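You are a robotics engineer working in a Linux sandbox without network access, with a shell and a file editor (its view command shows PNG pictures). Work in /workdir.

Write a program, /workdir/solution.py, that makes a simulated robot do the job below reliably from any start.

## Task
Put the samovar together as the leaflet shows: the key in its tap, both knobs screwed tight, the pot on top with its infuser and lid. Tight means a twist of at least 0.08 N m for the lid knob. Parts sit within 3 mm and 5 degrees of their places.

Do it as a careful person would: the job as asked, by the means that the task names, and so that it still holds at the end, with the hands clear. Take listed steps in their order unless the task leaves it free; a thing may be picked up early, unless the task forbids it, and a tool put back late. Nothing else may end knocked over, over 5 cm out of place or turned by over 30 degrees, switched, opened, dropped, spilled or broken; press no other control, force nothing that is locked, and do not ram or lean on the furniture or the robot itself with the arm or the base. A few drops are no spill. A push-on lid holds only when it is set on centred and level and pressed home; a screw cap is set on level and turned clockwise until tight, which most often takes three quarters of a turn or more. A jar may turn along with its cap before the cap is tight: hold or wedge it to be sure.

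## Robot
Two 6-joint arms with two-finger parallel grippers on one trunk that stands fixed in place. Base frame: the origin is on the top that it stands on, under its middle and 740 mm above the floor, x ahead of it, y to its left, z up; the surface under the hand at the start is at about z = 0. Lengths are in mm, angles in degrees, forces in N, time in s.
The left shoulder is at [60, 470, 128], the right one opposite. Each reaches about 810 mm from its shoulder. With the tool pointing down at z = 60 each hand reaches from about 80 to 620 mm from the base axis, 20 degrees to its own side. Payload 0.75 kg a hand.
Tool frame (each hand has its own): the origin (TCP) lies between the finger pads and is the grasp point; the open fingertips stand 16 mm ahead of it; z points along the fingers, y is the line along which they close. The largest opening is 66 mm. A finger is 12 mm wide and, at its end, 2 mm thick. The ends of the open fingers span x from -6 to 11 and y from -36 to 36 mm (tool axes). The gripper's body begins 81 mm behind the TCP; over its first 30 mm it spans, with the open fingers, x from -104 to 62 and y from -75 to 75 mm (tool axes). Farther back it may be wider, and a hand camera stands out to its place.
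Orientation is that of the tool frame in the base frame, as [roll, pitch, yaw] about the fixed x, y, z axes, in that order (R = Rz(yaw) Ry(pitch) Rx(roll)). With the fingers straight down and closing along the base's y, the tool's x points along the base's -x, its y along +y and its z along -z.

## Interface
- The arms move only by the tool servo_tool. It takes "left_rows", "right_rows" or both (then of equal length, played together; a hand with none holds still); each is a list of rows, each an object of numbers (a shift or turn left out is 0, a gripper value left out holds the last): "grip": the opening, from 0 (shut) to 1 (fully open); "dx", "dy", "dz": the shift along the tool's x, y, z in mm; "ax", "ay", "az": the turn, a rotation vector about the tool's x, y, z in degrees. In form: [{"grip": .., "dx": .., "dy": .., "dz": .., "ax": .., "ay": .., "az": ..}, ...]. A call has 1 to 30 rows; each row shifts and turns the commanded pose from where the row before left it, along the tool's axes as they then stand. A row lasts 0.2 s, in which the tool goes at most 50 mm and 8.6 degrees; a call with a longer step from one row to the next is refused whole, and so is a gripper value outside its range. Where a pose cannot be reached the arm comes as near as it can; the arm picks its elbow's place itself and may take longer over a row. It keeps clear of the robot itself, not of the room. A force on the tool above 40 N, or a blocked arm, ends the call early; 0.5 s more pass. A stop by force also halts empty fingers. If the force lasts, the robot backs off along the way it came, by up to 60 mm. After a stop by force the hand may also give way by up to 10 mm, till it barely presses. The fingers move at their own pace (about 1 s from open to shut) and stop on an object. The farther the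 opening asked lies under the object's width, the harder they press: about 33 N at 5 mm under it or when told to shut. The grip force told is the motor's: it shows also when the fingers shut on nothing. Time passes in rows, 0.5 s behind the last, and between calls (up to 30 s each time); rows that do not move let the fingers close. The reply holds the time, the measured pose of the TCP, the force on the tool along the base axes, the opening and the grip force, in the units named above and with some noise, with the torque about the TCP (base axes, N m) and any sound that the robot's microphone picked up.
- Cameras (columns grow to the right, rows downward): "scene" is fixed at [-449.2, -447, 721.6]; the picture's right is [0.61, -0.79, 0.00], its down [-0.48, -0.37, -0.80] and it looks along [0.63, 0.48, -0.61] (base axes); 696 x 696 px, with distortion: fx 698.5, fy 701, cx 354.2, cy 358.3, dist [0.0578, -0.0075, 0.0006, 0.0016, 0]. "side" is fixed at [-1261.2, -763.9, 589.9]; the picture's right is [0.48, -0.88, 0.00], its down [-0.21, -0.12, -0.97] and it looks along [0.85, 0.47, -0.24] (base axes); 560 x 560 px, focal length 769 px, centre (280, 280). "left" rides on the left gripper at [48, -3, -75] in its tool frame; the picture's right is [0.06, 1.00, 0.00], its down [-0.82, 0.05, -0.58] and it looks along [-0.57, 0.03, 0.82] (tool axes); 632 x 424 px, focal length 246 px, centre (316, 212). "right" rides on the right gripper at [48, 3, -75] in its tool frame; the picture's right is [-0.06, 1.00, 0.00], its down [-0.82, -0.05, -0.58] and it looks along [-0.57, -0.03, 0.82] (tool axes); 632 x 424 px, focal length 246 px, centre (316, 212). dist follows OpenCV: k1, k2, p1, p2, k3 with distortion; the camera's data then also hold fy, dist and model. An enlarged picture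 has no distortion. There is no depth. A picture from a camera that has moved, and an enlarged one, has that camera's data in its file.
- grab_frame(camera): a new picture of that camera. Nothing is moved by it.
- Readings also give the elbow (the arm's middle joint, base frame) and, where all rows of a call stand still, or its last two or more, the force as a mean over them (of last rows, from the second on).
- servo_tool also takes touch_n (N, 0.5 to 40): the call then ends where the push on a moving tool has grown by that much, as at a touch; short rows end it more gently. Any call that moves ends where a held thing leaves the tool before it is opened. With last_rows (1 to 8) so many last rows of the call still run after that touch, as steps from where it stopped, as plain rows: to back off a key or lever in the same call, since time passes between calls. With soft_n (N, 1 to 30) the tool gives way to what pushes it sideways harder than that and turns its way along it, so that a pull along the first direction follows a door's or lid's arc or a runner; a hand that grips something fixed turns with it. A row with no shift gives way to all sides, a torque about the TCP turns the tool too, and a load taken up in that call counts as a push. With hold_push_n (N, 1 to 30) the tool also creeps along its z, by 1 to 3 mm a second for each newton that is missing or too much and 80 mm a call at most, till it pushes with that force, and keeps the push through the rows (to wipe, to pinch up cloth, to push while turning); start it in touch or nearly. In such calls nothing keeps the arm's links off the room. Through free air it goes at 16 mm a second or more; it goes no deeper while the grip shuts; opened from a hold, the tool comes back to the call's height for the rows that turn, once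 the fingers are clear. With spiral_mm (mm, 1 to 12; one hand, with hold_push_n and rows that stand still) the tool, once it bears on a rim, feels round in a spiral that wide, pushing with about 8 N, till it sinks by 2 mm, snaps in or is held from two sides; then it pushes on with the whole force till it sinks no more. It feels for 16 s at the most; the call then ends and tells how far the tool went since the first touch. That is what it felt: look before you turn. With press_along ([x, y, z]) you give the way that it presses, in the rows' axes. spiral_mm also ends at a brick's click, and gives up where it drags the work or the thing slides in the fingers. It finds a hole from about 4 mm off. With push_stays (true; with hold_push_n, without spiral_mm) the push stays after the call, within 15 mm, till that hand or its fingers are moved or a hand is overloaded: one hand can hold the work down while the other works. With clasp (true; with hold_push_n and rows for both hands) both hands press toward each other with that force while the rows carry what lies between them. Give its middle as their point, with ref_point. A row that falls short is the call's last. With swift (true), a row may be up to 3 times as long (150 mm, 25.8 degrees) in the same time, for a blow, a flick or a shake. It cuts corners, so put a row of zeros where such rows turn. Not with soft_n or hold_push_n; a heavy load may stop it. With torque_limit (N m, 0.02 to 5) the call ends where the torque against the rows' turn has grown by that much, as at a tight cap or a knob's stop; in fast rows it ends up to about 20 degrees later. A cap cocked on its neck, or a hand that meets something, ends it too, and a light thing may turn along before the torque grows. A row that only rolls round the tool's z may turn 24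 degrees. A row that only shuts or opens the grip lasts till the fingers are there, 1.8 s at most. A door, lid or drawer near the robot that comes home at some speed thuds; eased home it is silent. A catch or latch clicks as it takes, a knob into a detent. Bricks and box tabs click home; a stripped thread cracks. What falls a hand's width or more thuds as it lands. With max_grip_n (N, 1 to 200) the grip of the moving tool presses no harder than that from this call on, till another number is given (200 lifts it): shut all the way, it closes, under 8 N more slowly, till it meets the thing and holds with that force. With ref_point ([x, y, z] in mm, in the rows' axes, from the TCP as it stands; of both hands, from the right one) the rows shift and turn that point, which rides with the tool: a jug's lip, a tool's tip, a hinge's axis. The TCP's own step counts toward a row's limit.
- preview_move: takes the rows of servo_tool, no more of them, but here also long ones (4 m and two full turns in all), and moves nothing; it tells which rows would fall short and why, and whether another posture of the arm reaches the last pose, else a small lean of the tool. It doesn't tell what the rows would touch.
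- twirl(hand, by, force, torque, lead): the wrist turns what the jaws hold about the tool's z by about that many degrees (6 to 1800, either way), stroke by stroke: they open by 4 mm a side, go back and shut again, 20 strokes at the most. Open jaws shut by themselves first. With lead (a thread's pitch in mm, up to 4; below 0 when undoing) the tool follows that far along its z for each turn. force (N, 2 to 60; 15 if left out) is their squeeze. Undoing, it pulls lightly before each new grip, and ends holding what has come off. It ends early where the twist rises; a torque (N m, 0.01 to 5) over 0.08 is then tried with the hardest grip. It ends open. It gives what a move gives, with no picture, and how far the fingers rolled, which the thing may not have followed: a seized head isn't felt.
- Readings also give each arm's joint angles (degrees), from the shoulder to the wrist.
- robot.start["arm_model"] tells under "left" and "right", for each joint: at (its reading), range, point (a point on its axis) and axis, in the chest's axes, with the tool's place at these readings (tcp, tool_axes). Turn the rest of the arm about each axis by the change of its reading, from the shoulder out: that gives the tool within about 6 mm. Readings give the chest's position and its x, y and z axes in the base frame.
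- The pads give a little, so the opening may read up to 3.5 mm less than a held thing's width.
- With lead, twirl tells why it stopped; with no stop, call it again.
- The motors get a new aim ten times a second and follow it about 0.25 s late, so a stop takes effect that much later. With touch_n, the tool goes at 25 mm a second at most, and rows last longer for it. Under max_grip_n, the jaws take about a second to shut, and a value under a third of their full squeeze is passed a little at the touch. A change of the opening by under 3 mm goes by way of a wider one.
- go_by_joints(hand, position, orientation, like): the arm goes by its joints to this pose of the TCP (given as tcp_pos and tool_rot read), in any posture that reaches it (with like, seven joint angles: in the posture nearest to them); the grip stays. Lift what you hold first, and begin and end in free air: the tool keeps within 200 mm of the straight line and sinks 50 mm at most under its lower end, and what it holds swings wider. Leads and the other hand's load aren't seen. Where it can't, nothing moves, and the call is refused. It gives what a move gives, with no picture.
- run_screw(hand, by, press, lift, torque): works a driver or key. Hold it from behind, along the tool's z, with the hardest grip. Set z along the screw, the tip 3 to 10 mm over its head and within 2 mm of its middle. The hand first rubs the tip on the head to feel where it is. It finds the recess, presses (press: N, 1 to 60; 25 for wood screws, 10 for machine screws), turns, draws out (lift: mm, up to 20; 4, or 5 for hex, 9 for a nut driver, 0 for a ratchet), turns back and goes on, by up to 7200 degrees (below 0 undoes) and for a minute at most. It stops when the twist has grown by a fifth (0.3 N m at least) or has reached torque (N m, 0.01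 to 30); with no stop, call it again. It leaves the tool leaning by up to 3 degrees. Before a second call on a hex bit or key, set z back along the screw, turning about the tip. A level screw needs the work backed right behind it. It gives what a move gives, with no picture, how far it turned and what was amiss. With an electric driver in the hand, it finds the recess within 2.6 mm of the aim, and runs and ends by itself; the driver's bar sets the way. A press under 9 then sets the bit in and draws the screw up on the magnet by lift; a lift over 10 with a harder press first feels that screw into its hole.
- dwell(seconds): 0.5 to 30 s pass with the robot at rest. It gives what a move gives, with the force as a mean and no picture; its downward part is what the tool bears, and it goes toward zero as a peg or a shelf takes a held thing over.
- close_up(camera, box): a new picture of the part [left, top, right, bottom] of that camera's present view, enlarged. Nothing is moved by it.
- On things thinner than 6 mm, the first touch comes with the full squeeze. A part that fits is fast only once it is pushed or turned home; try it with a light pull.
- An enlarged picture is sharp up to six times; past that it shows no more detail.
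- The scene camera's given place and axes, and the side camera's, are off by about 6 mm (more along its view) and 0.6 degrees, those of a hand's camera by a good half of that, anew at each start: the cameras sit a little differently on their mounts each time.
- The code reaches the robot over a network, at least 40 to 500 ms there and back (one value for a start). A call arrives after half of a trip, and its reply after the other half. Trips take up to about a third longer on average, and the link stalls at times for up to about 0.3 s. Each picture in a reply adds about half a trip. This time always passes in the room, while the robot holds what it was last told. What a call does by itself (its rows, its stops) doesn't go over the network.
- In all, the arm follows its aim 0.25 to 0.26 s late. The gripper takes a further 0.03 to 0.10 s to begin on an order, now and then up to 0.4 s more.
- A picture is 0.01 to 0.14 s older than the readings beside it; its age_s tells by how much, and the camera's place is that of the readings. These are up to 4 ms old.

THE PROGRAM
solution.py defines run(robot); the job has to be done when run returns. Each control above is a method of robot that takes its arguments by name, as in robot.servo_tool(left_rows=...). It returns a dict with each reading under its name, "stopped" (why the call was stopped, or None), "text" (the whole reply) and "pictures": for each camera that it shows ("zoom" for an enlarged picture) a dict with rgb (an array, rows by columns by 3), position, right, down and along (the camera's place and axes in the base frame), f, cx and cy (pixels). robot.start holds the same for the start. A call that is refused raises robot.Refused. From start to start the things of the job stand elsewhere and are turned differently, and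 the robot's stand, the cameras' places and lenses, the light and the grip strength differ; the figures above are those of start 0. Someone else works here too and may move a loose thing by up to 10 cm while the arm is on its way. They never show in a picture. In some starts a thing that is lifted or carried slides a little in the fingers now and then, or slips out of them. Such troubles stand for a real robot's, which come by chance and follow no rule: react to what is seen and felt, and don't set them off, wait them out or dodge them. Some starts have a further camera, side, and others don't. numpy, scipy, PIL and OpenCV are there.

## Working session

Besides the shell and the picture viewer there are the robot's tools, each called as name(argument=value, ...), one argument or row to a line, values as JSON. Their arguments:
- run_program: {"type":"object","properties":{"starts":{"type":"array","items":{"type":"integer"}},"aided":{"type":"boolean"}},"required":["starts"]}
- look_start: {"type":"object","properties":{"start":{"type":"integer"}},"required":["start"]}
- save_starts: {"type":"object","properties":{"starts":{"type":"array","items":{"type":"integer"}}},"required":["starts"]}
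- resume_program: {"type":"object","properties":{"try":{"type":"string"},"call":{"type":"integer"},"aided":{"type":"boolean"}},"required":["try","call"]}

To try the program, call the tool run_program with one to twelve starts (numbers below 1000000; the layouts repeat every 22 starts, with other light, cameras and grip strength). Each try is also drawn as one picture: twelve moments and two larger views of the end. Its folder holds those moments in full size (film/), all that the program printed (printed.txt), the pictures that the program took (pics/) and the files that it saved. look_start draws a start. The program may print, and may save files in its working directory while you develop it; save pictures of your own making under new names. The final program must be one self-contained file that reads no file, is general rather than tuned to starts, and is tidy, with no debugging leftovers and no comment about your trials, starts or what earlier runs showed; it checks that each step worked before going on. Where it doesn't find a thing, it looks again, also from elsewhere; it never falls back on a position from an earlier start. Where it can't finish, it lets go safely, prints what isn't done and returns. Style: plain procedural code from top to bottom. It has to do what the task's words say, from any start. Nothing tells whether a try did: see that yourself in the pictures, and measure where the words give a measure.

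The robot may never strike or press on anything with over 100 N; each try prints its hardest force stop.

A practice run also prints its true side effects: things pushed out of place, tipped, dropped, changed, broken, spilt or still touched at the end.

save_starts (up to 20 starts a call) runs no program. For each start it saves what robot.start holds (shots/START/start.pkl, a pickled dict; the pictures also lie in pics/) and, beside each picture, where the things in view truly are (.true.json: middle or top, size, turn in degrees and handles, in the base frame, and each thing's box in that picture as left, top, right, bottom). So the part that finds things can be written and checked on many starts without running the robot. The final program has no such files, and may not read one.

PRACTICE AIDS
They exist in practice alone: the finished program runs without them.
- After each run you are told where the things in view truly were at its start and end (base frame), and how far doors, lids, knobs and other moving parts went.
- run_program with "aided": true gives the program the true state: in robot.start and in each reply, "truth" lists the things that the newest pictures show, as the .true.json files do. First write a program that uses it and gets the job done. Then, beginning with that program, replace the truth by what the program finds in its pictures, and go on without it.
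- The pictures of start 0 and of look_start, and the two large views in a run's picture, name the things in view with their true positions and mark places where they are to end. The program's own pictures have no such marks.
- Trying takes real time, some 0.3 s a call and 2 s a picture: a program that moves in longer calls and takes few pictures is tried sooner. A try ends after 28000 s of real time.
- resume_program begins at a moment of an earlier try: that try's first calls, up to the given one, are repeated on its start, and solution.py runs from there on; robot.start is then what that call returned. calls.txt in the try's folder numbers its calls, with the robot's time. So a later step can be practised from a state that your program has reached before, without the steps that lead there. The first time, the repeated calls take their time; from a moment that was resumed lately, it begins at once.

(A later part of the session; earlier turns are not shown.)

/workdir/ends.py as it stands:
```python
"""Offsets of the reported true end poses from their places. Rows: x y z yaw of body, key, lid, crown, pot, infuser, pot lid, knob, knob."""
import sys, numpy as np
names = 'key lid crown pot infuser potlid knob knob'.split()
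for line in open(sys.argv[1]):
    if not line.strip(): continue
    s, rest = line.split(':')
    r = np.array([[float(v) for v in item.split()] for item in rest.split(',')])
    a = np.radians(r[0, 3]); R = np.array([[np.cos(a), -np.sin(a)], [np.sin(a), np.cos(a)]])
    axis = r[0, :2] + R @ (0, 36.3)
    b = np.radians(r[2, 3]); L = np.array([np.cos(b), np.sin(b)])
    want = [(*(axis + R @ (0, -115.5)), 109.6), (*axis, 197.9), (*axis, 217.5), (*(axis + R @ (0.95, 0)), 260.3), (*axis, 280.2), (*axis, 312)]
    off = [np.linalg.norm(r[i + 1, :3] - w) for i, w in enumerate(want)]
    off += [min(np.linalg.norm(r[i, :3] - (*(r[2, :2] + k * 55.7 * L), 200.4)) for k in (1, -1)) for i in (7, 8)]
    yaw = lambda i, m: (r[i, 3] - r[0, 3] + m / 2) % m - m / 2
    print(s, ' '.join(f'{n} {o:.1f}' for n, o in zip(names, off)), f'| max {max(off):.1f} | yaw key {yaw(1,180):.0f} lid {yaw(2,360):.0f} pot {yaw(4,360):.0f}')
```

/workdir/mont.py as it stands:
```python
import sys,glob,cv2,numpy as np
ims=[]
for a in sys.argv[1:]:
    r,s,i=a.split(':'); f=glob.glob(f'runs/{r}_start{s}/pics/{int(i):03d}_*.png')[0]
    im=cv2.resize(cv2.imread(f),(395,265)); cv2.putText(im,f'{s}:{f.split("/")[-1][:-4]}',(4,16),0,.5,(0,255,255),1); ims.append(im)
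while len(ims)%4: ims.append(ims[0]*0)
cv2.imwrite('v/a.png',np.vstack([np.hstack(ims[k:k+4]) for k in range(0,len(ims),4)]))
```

run_program(
  starts=[212,213,214,215,216,217,218,219,220,221,222,223],
  aided=false,
)

```text
start 212: the program ran to its end; ended at 1096 s after 756 calls; force stops 0; side effects: none; picture: runs/033_start212/film.png
truly, at the start (base frame, mm): brass samovar middle [197.0, -5.0, 92.0], turned -88.0 degrees; tap key middle [60.0, 212.0, 38.0], turned -93.0 degrees; samovar lid middle [213.0, 259.0, 26.0], turned -93.0 degrees; samovar crown middle [105.0, -303.0, 24.0], turned -86.0 degrees; flowered samovar pot middle [264.0, -258.0, 44.0], turned -86.0 degrees; tea infuser middle [153.0, -206.0, 26.0], turned -86.0 degrees; china pot lid middle [195.0, -330.0, 21.0], turned -86.0 degrees; lid knob middle [81.0, 326.0, 18.0], turned -93.0 degrees; lid knob middle [78.0, 271.0, 18.0], turned -93.0 degrees; green tray middle [182.0, -262.0, 7.0], turned -86.0 degrees; green tray middle [163.0, 262.0, 15.0], turned -93.0 degrees; samovar leaflet middle [513.0, 306.0, 133.0], turned -81.0 degrees
truly, at the end (base frame, mm): brass samovar middle [200.0, -4.0, 92.0], turned -88.0 degrees; tap key middle [121.0, -8.0, 110.0], turned -88.0 degrees; samovar lid middle [236.0, -3.0, 198.0], turned -88.0 degrees; samovar crown middle [237.0, -3.0, 217.0], turned -4.0 degrees; flowered samovar pot middle [236.0, -5.0, 260.0], turned -87.0 degrees; tea infuser middle [236.0, -3.0, 280.0], turned 176.0 degrees; china pot lid middle [236.0, -2.0, 312.0], turned -163.0 degrees; lid knob middle [234.0, 53.0, 200.0], turned 82.0 degrees; lid knob middle [238.0, -58.0, 200.0], turned 9.0 degrees; green tray middle [182.0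, -262.0, 7.0], turned -86.0 degrees; green tray middle [163.0, 264.0, 15.0], turned -94.0 degrees; samovar leaflet middle [513.0, 306.0, 133.0], turned -81.0 degrees
The samovar is put together.

start 213: the program ran to its end; ended at 1328 s after 780 calls; force stops 0; side effects: none; picture: runs/033_start213/film.png
truly, at the start (base frame, mm): brass samovar middle [197.0, -2.0, 92.0], turned -94.0 degrees; tap key middle [36.0, 228.0, 38.0], turned -93.0 degrees; samovar lid middle [188.0, 276.0, 26.0], turned -93.0 degrees; samovar crown middle [90.0, -305.0, 24.0], turned -85.0 degrees; flowered samovar pot middle [249.0, -258.0, 44.0], turned -85.0 degrees; tea infuser middle [137.0, -208.0, 26.0], turned -85.0 degrees; china pot lid middle [180.0, -331.0, 21.0], turned -85.0 degrees; lid knob middle [56.0, 342.0, 18.0], turned -93.0 degrees; lid knob middle [53.0, 287.0, 18.0], turned -93.0 degrees; samovar leaflet middle [505.0, 268.0, 133.0], turned -101.0 degrees; green tray middle [167.0, -264.0, 7.0], turned -85.0 degrees; green tray middle [138.0, 279.0, 15.0], turned -93.0 degrees
truly, at the end (base frame, mm): brass samovar middle [197.0, -2.0, 92.0], turned -94.0 degrees; tap key middle [118.0, 4.0, 110.0], turned -93.0 degrees; samovar lid middle [234.0, -4.0, 198.0], turned -94.0 degrees; samovar crown middle [234.0, -4.0, 217.0], turned 123.0 degrees; flowered samovar pot middle [234.0, -5.0, 260.0], turned -94.0 degrees; tea infuser middle [234.0, -4.0, 280.0], turned 13.0 degrees; china pot lid middle [235.0, -4.0, 312.0], turned 30.0 degrees; lid knob middle [230.0, -59.0, 200.0], turned 71.0 degrees; lid knob middle [238.0, 52.0, 200.0], turned -73.0 degrees; green tray middle [167.0, -264.0, 7.0], turned -85.0 degrees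; green tray middle [139.0, 281.0, 15.0], turned -93.0 degrees; samovar leaflet middle [505.0, 268.0, 133.0], turned -101.0 degrees
The samovar is put together.

start 214: the program ran to its end; ended at 1550 s after 826 calls; force stops 0; side effects: none; picture: runs/033_start214/film.png
truly, at the start (base frame, mm): brass samovar middle [202.0, 37.0, 92.0], turned -91.0 degrees; tap key middle [59.0, 234.0, 38.0], turned -89.0 degrees; samovar lid middle [208.0, 293.0, 26.0], turned -89.0 degrees; samovar crown middle [93.0, -321.0, 24.0], turned -76.0 degrees; flowered samovar pot middle [242.0, -248.0, 44.0], turned -76.0 degrees; tea infuser middle [124.0, -217.0, 26.0], turned -76.0 degrees; china pot lid middle [187.0, -331.0, 21.0], turned -76.0 degrees; lid knob middle [71.0, 350.0, 18.0], turned -89.0 degrees; lid knob middle [73.0, 295.0, 18.0], turned -89.0 degrees; samovar leaflet middle [505.0, 251.0, 133.0], turned -82.0 degrees; green tray middle [158.0, 292.0, 15.0], turned -89.0 degrees; green tray middle [162.0, -267.0, 7.0], turned -76.0 degrees
truly, at the end (base frame, mm): brass samovar middle [203.0, 36.0, 92.0], turned -92.0 degrees; tap key middle [124.0, 39.0, 110.0], turned -91.0 degrees; samovar lid middle [239.0, 37.0, 198.0], turned -93.0 degrees; samovar crown middle [239.0, 37.0, 217.0], turned 168.0 degrees; flowered samovar pot middle [239.0, 34.0, 260.0], turned -93.0 degrees; tea infuser middle [239.0, 36.0, 280.0], turned -171.0 degrees; china pot lid middle [240.0, 37.0, 312.0], turned -138.0 degrees; lid knob middle [236.0, -19.0, 200.0], turned 163.0 degrees; lid knob middle [242.0, 93.0, 200.0], turned -85.0 degrees; green tray middle [158.0, 293.0, 15.0], turned -89.0 degrees; green tray middle [162.0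, -267.0, 7.0], turned -76.0 degrees; samovar leaflet middle [505.0, 251.0, 133.0], turned -82.0 degrees
crown: stopped in row 9 (right hand): the held thing left the tool; the commanded pose is now the measured one
The samovar is put together.

start 215: the program ran to its end; ended at 2263 s after 1123 calls; force stops 0; side effects: none; picture: runs/033_start215/film.png
truly, at the start (base frame, mm): brass samovar middle [233.0, 2.0, 92.0], turned -92.0 degrees; tap key middle [36.0, 234.0, 38.0], turned -95.0 degrees; samovar lid middle [190.0, 277.0, 26.0], turned -95.0 degrees; samovar crown middle [112.0, -308.0, 24.0], turned -87.0 degrees; flowered samovar pot middle [272.0, -267.0, 44.0], turned -87.0 degrees; tea infuser middle [162.0, -213.0, 26.0], turned -87.0 degrees; china pot lid middle [201.0, -337.0, 21.0], turned -87.0 degrees; lid knob middle [60.0, 348.0, 18.0], turned -95.0 degrees; lid knob middle [56.0, 293.0, 18.0], turned -95.0 degrees; green tray middle [190.0, -269.0, 7.0], turned -87.0 degrees; green tray middle [140.0, 281.0, 15.0], turned -95.0 degrees; samovar leaflet middle [491.0, 334.0, 133.0], turned -85.0 degrees
truly, at the end (base frame, mm): brass samovar middle [233.0, 2.0, 92.0], turned -92.0 degrees; tap key middle [41.0, 264.0, 28.0], turned 89.0 degrees; samovar lid middle [190.0, 277.0, 26.0], turned -95.0 degrees; samovar crown middle [112.0, -308.0, 24.0], turned -87.0 degrees; flowered samovar pot middle [272.0, -267.0, 44.0], turned -87.0 degrees; tea infuser middle [162.0, -213.0, 26.0], turned -87.0 degrees; china pot lid middle [201.0, -337.0, 21.0], turned -87.0 degrees; lid knob middle [61.0, 349.0, 18.0], turned -95.0 degrees; lid knob middle [69.0, 322.0, 14.0], turned -169.0 degrees; green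 tray middle [190.0, -269.0, 7.0], turned -87.0 degrees; green tray middle [140.0, 282.0, 15.0], turned -95.0 degrees; samovar leaflet middle [491.0, 334.0, 133.0], turned -85.0 degrees
key: it is not seen in the hand
key: it was not found
key: it was not found
key: it was not found
key: it was not found
key: it was not found
key: it was not found
key: it was not found
Not done: key, lid, left knob, right knob, crown, pot, infuser, pot lid

start 216: the program ran to its end; ended at 1452 s after 965 calls; force stops 0; side effects: none; picture: runs/033_start216/film.png
truly, at the start (base frame, mm): brass samovar middle [197.0, 28.0, 92.0], turned -86.0 degrees; tap key middle [77.0, 229.0, 38.0], turned -88.0 degrees; samovar lid middle [226.0, 289.0, 26.0], turned -88.0 degrees; samovar crown middle [92.0, -282.0, 24.0], turned -88.0 degrees; flowered samovar pot middle [253.0, -243.0, 44.0], turned -88.0 degrees; tea infuser middle [144.0, -187.0, 26.0], turned -88.0 degrees; china pot lid middle [181.0, -312.0, 21.0], turned -88.0 degrees; lid knob middle [89.0, 344.0, 18.0], turned -88.0 degrees; lid knob middle [91.0, 290.0, 18.0], turned -88.0 degrees; samovar leaflet middle [502.0, 238.0, 133.0], turned -85.0 degrees; green tray middle [171.0, -244.0, 7.0], turned -88.0 degrees; green tray middle [176.0, 287.0, 15.0], turned -88.0 degrees
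truly, at the end (base frame, mm): brass samovar middle [199.0, 27.0, 92.0], turned -88.0 degrees; tap key middle [120.0, 25.0, 110.0], turned -88.0 degrees; samovar lid middle [235.0, 28.0, 198.0], turned -89.0 degrees; samovar crown middle [235.0, 29.0, 217.0], turned 132.0 degrees; flowered samovar pot middle [235.0, 27.0, 260.0], turned -89.0 degrees; tea infuser middle [235.0, 28.0, 280.0], turned 18.0 degrees; china pot lid middle [236.0, 27.0, 312.0], turned 18.0 degrees; lid knob middle [236.0, -28.0, 200.0], turned 68.0 degrees; lid knob middle [234.0, 84.0, 200.0], turned -85.0 degrees; green tray middle [176.0, 288.0, 15.0], turned -88.0 degrees; green tray middle [171.0, -244.0, 7.0], turned -88.0 degrees; samovar leaflet middle [502.0, 238.0, 133.0], turned -85.0 degrees
The samovar is put together.

start 217: the program ran to its end; ended at 1226 s after 743 calls; force stops 0; side effects: none; picture: runs/033_start217/film.png
truly, at the start (base frame, mm): brass samovar middle [223.0, -6.0, 92.0], turned -89.0 degrees; tap key middle [26.0, 219.0, 38.0], turned -100.0 degrees; samovar lid middle [184.0, 246.0, 26.0], turned -100.0 degrees; samovar crown middle [77.0, -298.0, 24.0], turned -88.0 degrees; flowered samovar pot middle [238.0, -261.0, 44.0], turned -88.0 degrees; tea infuser middle [130.0, -204.0, 26.0], turned -88.0 degrees; china pot lid middle [166.0, -329.0, 21.0], turned -88.0 degrees; lid knob middle [62.0, 329.0, 18.0], turned -100.0 degrees; lid knob middle [52.0, 275.0, 18.0], turned -100.0 degrees; samovar leaflet middle [446.0, 355.0, 133.0], turned -82.0 degrees; green tray middle [156.0, -261.0, 7.0], turned -88.0 degrees; green tray middle [134.0, 255.0, 15.0], turned -100.0 degrees
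truly, at the end (base frame, mm): brass samovar middle [224.0, -6.0, 92.0], turned -88.0 degrees; tap key middle [145.0, -10.0, 110.0], turned -88.0 degrees; samovar lid middle [260.0, -6.0, 198.0], turned -88.0 degrees; samovar crown middle [259.0, -5.0, 217.0], turned 45.0 degrees; flowered samovar pot middle [261.0, -5.0, 260.0], turned -87.0 degrees; tea infuser middle [260.0, -4.0, 280.0], turned 175.0 degrees; china pot lid middle [259.0, -4.0, 312.0], turned 173.0 degrees; lid knob middle [262.0, -62.0, 200.0], turned 86.0 degrees; lid knob middle [257.0, 50.0, 200.0], turned -93.0 degrees; green tray middle [156.0, -261.0, 7.0], turned -88.0 degrees; green tray middle [134.0, 255.0, 15.0], turned -100.0 degrees; samovar leaflet middle [446.0, 355.0, 133.0], turned -82.0 degrees
The samovar is put together.

start 218: the program ran to its end; ended at 1119 s after 744 calls; force stops 0; side effects: none; picture: runs/033_start218/film.png
truly, at the start (base frame, mm): brass samovar middle [226.0, -7.0, 92.0], turned -88.0 degrees; tap key middle [48.0, 233.0, 38.0], turned -102.0 degrees; samovar lid middle [207.0, 255.0, 26.0], turned -102.0 degrees; samovar crown middle [76.0, -316.0, 24.0], turned -79.0 degrees; flowered samovar pot middle [229.0, -253.0, 44.0], turned -79.0 degrees; tea infuser middle [113.0, -214.0, 26.0], turned -79.0 degrees; china pot lid middle [168.0, -332.0, 21.0], turned -79.0 degrees; lid knob middle [88.0, 342.0, 18.0], turned -102.0 degrees; lid knob middle [76.0, 289.0, 18.0], turned -102.0 degrees; samovar leaflet middle [520.0, 260.0, 133.0], turned -99.0 degrees; green tray middle [158.0, 265.0, 15.0], turned -102.0 degrees; green tray middle [148.0, -267.0, 7.0], turned -79.0 degrees
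truly, at the end (base frame, mm): brass samovar middle [226.0, -7.0, 92.0], turned -88.0 degrees; tap key middle [147.0, -8.0, 110.0], turned -88.0 degrees; samovar lid middle [262.0, -7.0, 198.0], turned -88.0 degrees; samovar crown middle [262.0, -6.0, 217.0], turned 53.0 degrees; flowered samovar pot middle [262.0, -7.0, 260.0], turned -88.0 degrees; tea infuser middle [263.0, -6.0, 280.0], turned 177.0 degrees; china pot lid middle [262.0, -6.0, 312.0], turned -178.0 degrees; lid knob middle [260.0, 49.0, 200.0], turned 70.0 degrees; lid knob middle [264.0, -63.0, 200.0], turned 11.0 degrees; green tray middle [158.0, 267.0, 15.0], turned -103.0 degrees; green tray middle [148.0, -267.0, 7.0], turned -79.0 degrees; samovar leaflet middle [520.0, 260.0, 133.0], turned -99.0 degrees
The samovar is put together.

start 219: the program ran to its end; ended at 1317 s after 820 calls; force stops 0; side effects: none; picture: runs/033_start219/film.png
truly, at the start (base frame, mm): brass samovar middle [200.0, 8.0, 92.0], turned -90.0 degrees; tap key middle [60.0, 229.0, 38.0], turned -91.0 degrees; samovar lid middle [211.0, 281.0, 26.0], turned -91.0 degrees; samovar crown middle [80.0, -305.0, 24.0], turned -83.0 degrees; flowered samovar pot middle [237.0, -253.0, 44.0], turned -83.0 degrees; tea infuser middle [124.0, -207.0, 26.0], turned -83.0 degrees; china pot lid middle [171.0, -328.0, 21.0], turned -83.0 degrees; lid knob middle [77.0, 344.0, 18.0], turned -91.0 degrees; lid knob middle [76.0, 289.0, 18.0], turned -91.0 degrees; samovar leaflet middle [515.0, 332.0, 133.0], turned -96.0 degrees; green tray middle [156.0, -261.0, 7.0], turned -83.0 degrees; green tray middle [161.0, 282.0, 15.0], turned -91.0 degrees
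truly, at the end (base frame, mm): brass samovar middle [202.0, 8.0, 92.0], turned -88.0 degrees; tap key middle [123.0, 6.0, 110.0], turned -88.0 degrees; samovar lid middle [240.0, 10.0, 198.0], turned -88.0 degrees; samovar crown middle [239.0, 10.0, 217.0], turned 59.0 degrees; flowered samovar pot middle [238.0, 8.0, 260.0], turned -89.0 degrees; tea infuser middle [239.0, 10.0, 280.0], turned 167.0 degrees; china pot lid middle [240.0, 10.0, 312.0], turned -160.0 degrees; lid knob middle [242.0, -46.0, 200.0], turned 83.0 degrees; lid knob middle [238.0, 66.0, 200.0], turned -83.0 degrees; green tray middle [161.0, 284.0, 15.0], turned -91.0 degrees; green tray middle [156.0, -261.0, 7.0], turned -83.0 degrees; samovar leaflet middle [515.0, 332.0, 133.0], turned -96.0 degrees
The samovar is put together.

start 220: the program ran to its end; ended at 1247 s after 845 calls; force stops 0; side effects: none; picture: runs/033_start220/film.png
truly, at the start (base frame, mm): brass samovar middle [208.0, 15.0, 92.0], turned -90.0 degrees; tap key middle [74.0, 215.0, 38.0], turned -86.0 degrees; samovar lid middle [220.0, 279.0, 26.0], turned -86.0 degrees; samovar crown middle [93.0, -288.0, 24.0], turned -86.0 degrees; flowered samovar pot middle [253.0, -243.0, 44.0], turned -86.0 degrees; tea infuser middle [142.0, -191.0, 26.0], turned -86.0 degrees; china pot lid middle [183.0, -315.0, 21.0], turned -86.0 degrees; lid knob middle [81.0, 330.0, 18.0], turned -86.0 degrees; lid knob middle [85.0, 275.0, 18.0], turned -86.0 degrees; samovar leaflet middle [488.0, 320.0, 133.0], turned -104.0 degrees; green tray middle [170.0, 276.0, 15.0], turned -86.0 degrees; green tray middle [171.0, -247.0, 7.0], turned -86.0 degrees
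truly, at the end (base frame, mm): brass samovar middle [210.0, 16.0, 92.0], turned -89.0 degrees; tap key middle [130.0, 13.0, 110.0], turned -89.0 degrees; samovar lid middle [247.0, 16.0, 198.0], turned -90.0 degrees; samovar crown middle [247.0, 16.0, 217.0], turned 28.0 degrees; flowered samovar pot middle [246.0, 14.0, 260.0], turned -90.0 degrees; tea infuser middle [246.0, 16.0, 280.0], turned 174.0 degrees; china pot lid middle [247.0, 16.0, 312.0], turned -158.0 degrees; lid knob middle [247.0, -40.0, 200.0], turned 38.0 degrees; lid knob middle [246.0, 72.0, 200.0], turned -86.0 degrees; green tray middle [170.0, 276.0, 15.0], turned -86.0 degrees; green tray middle [171.0, -247.0, 7.0], turned -86.0 degrees; samovar leaflet middle [488.0, 320.0, 133.0], turned -104.0 degrees
right knob: it is no longer where it was
The samovar is put together.

start 221: the program ran to its end; ended at 1368 s after 868 calls; force stops 0; side effects: none; picture: runs/033_start221/film.png
truly, at the start (base frame, mm): brass samovar middle [216.0, -2.0, 92.0], turned -90.0 degrees; tap key middle [52.0, 229.0, 38.0], turned -102.0 degrees; samovar lid middle [210.0, 250.0, 26.0], turned -102.0 degrees; samovar crown middle [112.0, -308.0, 24.0], turned -85.0 degrees; flowered samovar pot middle [270.0, -259.0, 44.0], turned -85.0 degrees; tea infuser middle [158.0, -210.0, 26.0], turned -85.0 degrees; china pot lid middle [203.0, -332.0, 21.0], turned -85.0 degrees; lid knob middle [91.0, 338.0, 18.0], turned -102.0 degrees; lid knob middle [79.0, 284.0, 18.0], turned -102.0 degrees; green tray middle [188.0, -265.0, 7.0], turned -85.0 degrees; samovar leaflet middle [498.0, 278.0, 133.0], turned -95.0 degrees; green tray middle [161.0, 261.0, 15.0], turned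 -102.0 degrees
truly, at the end (base frame, mm): brass samovar middle [216.0, -2.0, 92.0], turned -90.0 degrees; tap key middle [136.0, -3.0, 110.0], turned -89.0 degrees; samovar lid middle [253.0, 0.0, 198.0], turned -90.0 degrees; samovar crown middle [253.0, 0.0, 217.0], turned 6.0 degrees; flowered samovar pot middle [252.0, -2.0, 260.0], turned -90.0 degrees; tea infuser middle [252.0, 0.0, 280.0], turned 163.0 degrees; china pot lid middle [252.0, 0.0, 312.0], turned -153.0 degrees; lid knob middle [253.0, -56.0, 200.0], turned -78.0 degrees; lid knob middle [253.0, 56.0, 200.0], turned -102.0 degrees; green tray middle [188.0, -265.0, 7.0], turned -85.0 degrees; green tray middle [161.0, 261.0, 15.0], turned -103.0 degrees; samovar leaflet middle [498.0, 278.0, 133.0], turned -95.0 degrees
right knob: it is no longer where it was
The samovar is put together.

start 222: the program ran to its end; ended at 1165 s after 759 calls; force stops 0; side effects: none; picture: runs/033_start222/film.png
truly, at the start (base frame, mm): brass samovar middle [200.0, 29.0, 92.0], turned -91.0 degrees; tap key middle [26.0, 221.0, 38.0], turned -87.0 degrees; samovar lid middle [173.0, 284.0, 26.0], turned -87.0 degrees; samovar crown middle [69.0, -275.0, 24.0], turned -85.0 degrees; flowered samovar pot middle [228.0, -229.0, 44.0], turned -85.0 degrees; tea infuser middle [117.0, -178.0, 26.0], turned -85.0 degrees; china pot lid middle [160.0, -301.0, 21.0], turned -85.0 degrees; lid knob middle [35.0, 337.0, 18.0], turned -87.0 degrees; lid knob middle [38.0, 282.0, 18.0], turned -87.0 degrees; samovar leaflet middle [495.0, 285.0, 133.0], turned -88.0 degrees; green tray middle [146.0, -234.0, 7.0], turned -85.0 degrees; green tray middle [123.0, 281.0, 15.0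], turned -87.0 degrees
truly, at the end (base frame, mm): brass samovar middle [200.0, 29.0, 92.0], turned -91.0 degrees; tap key middle [121.0, 30.0, 110.0], turned -91.0 degrees; samovar lid middle [237.0, 28.0, 198.0], turned -93.0 degrees; samovar crown middle [237.0, 29.0, 217.0], turned 122.0 degrees; flowered samovar pot middle [236.0, 27.0, 260.0], turned -92.0 degrees; tea infuser middle [236.0, 29.0, 280.0], turned 160.0 degrees; china pot lid middle [237.0, 29.0, 312.0], turned -178.0 degrees; lid knob middle [234.0, -28.0, 200.0], turned 78.0 degrees; lid knob middle [240.0, 84.0, 200.0], turned -61.0 degrees; green tray middle [123.0, 282.0, 15.0], turned -87.0 degrees; green tray middle [146.0, -234.0, 7.0], turned -85.0 degrees; samovar leaflet middle [495.0, 285.0, 133.0], turned -88.0 degrees
The samovar is put together.

start 223: the program ran to its end; ended at 1239 s after 826 calls; force stops 0; side effects: none; picture: runs/033_start223/film.png
truly, at the start (base frame, mm): brass samovar middle [199.0, 10.0, 92.0], turned -84.0 degrees; tap key middle [45.0, 218.0, 38.0], turned -82.0 degrees; samovar lid middle [186.0, 294.0, 26.0], turned -82.0 degrees; samovar crown middle [92.0, -278.0, 24.0], turned -89.0 degrees; flowered samovar pot middle [253.0, -241.0, 44.0], turned -89.0 degrees; tea infuser middle [145.0, -184.0, 26.0], turned -89.0 degrees; china pot lid middle [180.0, -309.0, 21.0], turned -89.0 degrees; lid knob middle [44.0, 334.0, 18.0], turned -82.0 degrees; lid knob middle [52.0, 280.0, 18.0], turned -82.0 degrees; green tray middle [171.0, -242.0, 7.0], turned -89.0 degrees; samovar leaflet middle [475.0, 322.0, 133.0], turned -98.0 degrees; green tray middle [136.0, 287.0, 15.0], turned -82.0 degrees
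truly, at the end (base frame, mm): brass samovar middle [199.0, 10.0, 92.0], turned -83.0 degrees; tap key middle [120.0, 1.0, 110.0], turned -83.0 degrees; samovar lid middle [236.0, 15.0, 198.0], turned -84.0 degrees; samovar crown middle [236.0, 15.0, 217.0], turned 124.0 degrees; flowered samovar pot middle [235.0, 13.0, 260.0], turned -84.0 degrees; tea infuser middle [235.0, 14.0, 280.0], turned 13.0 degrees; china pot lid middle [235.0, 13.0, 312.0], turned -167.0 degrees; lid knob middle [241.0, -41.0, 200.0], turned 107.0 degrees; lid knob middle [230.0, 70.0, 200.0], turned -65.0 degrees; green tray middle [171.0, -242.0, 7.0], turned -89.0 degrees; green tray middle [137.0, 289.0, 15.0], turned -82.0 degrees; samovar leaflet middle [475.0, 322.0, 133.0], turned -98.0 degrees
The samovar is put together.
```

```bash
cd /workdir; cat > ends033.txt <<'EOF'
212: 200 -4 92 -88, 121 -8 110 -88, 236 -3 198 -88, 237 -3 217 -4, 236 -5 260 -87, 236 -3 280 176, 236 -2 312 -163, 234 53 200 82, 238 -58 200 9
213: 197 -2 92 -94, 118 4 110 -93, 234 -4 198 -94, 234 -4 217 123, 234 -5 260 -94, 234 -4 280 13, 235 -4 312 30, 230 -59 200 71, 238 52 200 -73
214: 203 36 92 -92, 124 39 110 -91, 239 37 198 -93, 239 37 217 168, 239 34 260 -93, 239 36 280 -171, 240 37 312 -138, 236 -19 200 163, 242 93 200 -85
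216: 199 27 92 -88, 120 25 110 -88, 235 28 198 -89, 235 29 217 132, 235 27 260 -89, 235 28 280 18, 236 27 312 18, 236 -28 200 68, 234 84 200 -85
217: 224 -6 92 -88, 145 -10 110 -88, 260 -6 198 -88, 259 -5 217 45, 261 -5 260 -87, 260 -4 280 175, 259 -4 312 173, 262 -62 200 86, 257 50 200 -93
218: 226 -7 92 -88, 147 -8 110 -88, 262 -7 198 -88, 262 -6 217 53, 262 -7 260 -88, 263 -6 280 177, 262 -6 312 -178, 260 49 200 70, 264 -63 200 11
219: 202 8 92 -88, 123 6 110 -88, 240 10 198 -88, 239 10 217 59, 238 8 260 -89, 239 10 280 167, 240 10 312 -160, 242 -46 200 83, 238 66 200 -83
220: 210 16 92 -89, 130 13 110 -89, 247 16 198 -90, 247 16 217 28, 246 14 260 -90, 246 16 280 174, 247 16 312 -158, 247 -40 200 38, 246 72 200 -86
221: 216 -2 92 -90, 136 -3 110 -89, 253 0 198 -90, 253 0 217 6, 252 -2 260 -90, 252 0 280 163, 252 0 312 -153, 253 -56 200 -78, 253 56 200 -102
222: 200 29 92 -91, 121 30 110 -91, 237 28 198 -93, 237 29 217 122, 236 27 260 -92, 236 29 280 160, 237 29 312 -178, 234 -28 200 78, 240 84 200 -61
223: 199 10 92 -83, 120 1 110 -83, 236 15 198 -84, 236 15 217 124, 235 13 260 -84, 235 14 280 13, 235 13 312 -167, 241 -41 200 107, 230 70 200 -65
EOF
python ends.py ends033.txt; ls runs/033_start215/pics | grep png | sed -n 25,90p | tr '\n' ' '; grep -n "" runs/033_start215/calls.txt | sed -n 55,100p | cut -d: -f2 | tr '\n' ';'
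```

```text
212 key 1.3 lid 0.4 crown 0.9 pot 1.4 infuser 0.4 potlid 0.8 knob 0.5 knob 0.8 | max 1.4 | yaw key 0 lid 0 pot 1
213 key 0.6 lid 1.0 crown 1.1 pot 1.0 infuser 1.0 potlid 1.9 knob 0.7 knob 0.6 | max 1.9 | yaw key 1 lid 0 pot 0
214 key 0.5 lid 2.3 crown 2.3 pot 0.4 infuser 1.3 potlid 2.4 knob 0.6 knob 0.6 | max 2.4 | yaw key 1 lid -1 pot -1
216 key 0.9 lid 0.4 crown 0.9 pot 0.5 infuser 0.4 potlid 1.5 knob 0.5 knob 0.5 | max 1.5 | yaw key 0 lid -1 pot -1
217 key 1.3 lid 1.3 crown 1.4 pot 1.0 infuser 0.8 potlid 1.5 knob 0.5 knob 1.2 | max 1.5 | yaw key 0 lid 0 pot 1
218 key 1.8 lid 1.3 crown 0.6 pot 0.5 infuser 0.8 potlid 0.4 knob 0.5 knob 0.5 | max 1.8 | yaw key 0 lid 0 pot 0
219 key 0.9 lid 1.9 crown 1.1 pot 0.5 infuser 1.0 potlid 1.9 knob 0.5 knob 0.5 | max 1.9 | yaw key 0 lid 0 pot -1
220 key 1.9 lid 1.0 crown 1.1 pot 1.7 infuser 0.7 potlid 0.9 knob 0.5 knob 1.1 | max 1.9 | yaw key 0 lid -1 pot -1
221 key 1.3 lid 2.1 crown 2.2 pot 1.0 infuser 2.0 potlid 2.0 knob 0.5 knob 0.5 | max 2.2 | yaw key 1 lid 0 pot 0
222 key 0.6 lid 0.8 crown 1.1 pot 0.6 infuser 0.7 potlid 0.9 knob 0.6 knob 0.6 | max 1.1 | yaw key 0 lid -2 pot -1
223 key 0.9 lid 1.1 crown 1.2 pot 0.6 infuser 0.5 potlid 1.4 knob 1.1 knob 0.6 | max 1.4 | yaw key 0 lid -1 pot -1
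034_left.png 035_zoom.png 038_left.png 039_zoom.png 040_zoom.png 043_left.png 044_zoom.png 047_left.png 050_left.png 051_zoom.png 055_zoom.png 056_right.png 057_zoom.png 058_right.png 060_zoom.png 061_zoom.png 062_zoom.png 063_right.png 064_zoom.png 065_right.png 066_zoom.png 069_right.png 070_zoom.png 074_left.png 075_zoom.png 077_zoom.png 080_zoom.png 081_zoom.png 084_zoom.png 085_zoom.png 089_zoom.png 091_zoom.png 092_zoom.png 098_zoom.png 099_left.png 1000_right.png 1001_right.png 1002_zoom.png 1003_zoom.png 1004_zoom.png 1006_right.png 1007_zoom.png 1008_zoom.png 1010_zoom.png 1012_right.png 1013_right.png 1014_zoom.png 1015_zoom.png 1016_zoom.png 1018_right.png 1020_right.png 1021_right.png 1022_zoom.png 1023_zoom.png 1024_zoom.png 1026_right.png 1027_zoom.png 1028_zoom.png 1029_zoom.png 102_zoom.png 1031_right.png 1032_zoom.png 1033_zoom.png 1034_zoom.png 1036_right.png 1037_zoom.png 55 80.3 s servo_tool;56 80.5 s grab_frame;57 81.6 s close_up;58 85.4 s servo_tool;59 89.2 s servo_tool;60 89.4 s grab_frame;61 91.1 s close_up;62 93.1 s close_up;63 96.7 s servo_tool;64 97.0 s close_up;65 97.4 s close_up;66 101.9 s servo_tool;67 102.2 s close_up;68 102.6 s close_up;69 106.5 s servo_tool;70 110.4 s servo_tool;71 110.7 s close_up;72 115.6 s servo_tool;73 115.9 s close_up;74 116.4 s close_up;75 120.5 s servo_tool;76 127.0 s servo_tool;77 128.4 s servo_tool;78 128.6 s close_up;79 129.1 s grab_frame;80 130.7 s servo_tool;81 132.6 s servo_tool;82 132.9 s close_up;83 135.0 s servo_tool;84 136.3 s servo_tool;85 137.7 s servo_tool;86 140.4 s servo_tool;87 141.3 s servo_tool;88 143.1 s servo_tool;89 146.2 s servo_tool;90 151.5 s servo_tool;91 151.8 s grab_frame;92 152.3 s close_up;93 152.8 s grab_frame;94 157.2 s close_up;95 158.9 s close_up;96 159.8 s close_up;97 160.7 s grab_frame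;98 166.0 s close_up;99 167.1 s close_up;100 168.5 s close_up;
```

```bash
cd /workdir; a=$(ls runs/033_start215/pics | grep png | awk -F_ '$1>=98 && $1<140 {print $1}' | sort -n | head -20 | sed 's/^/033:215:/'); python mont.py $a
```

```text
(no output)
```

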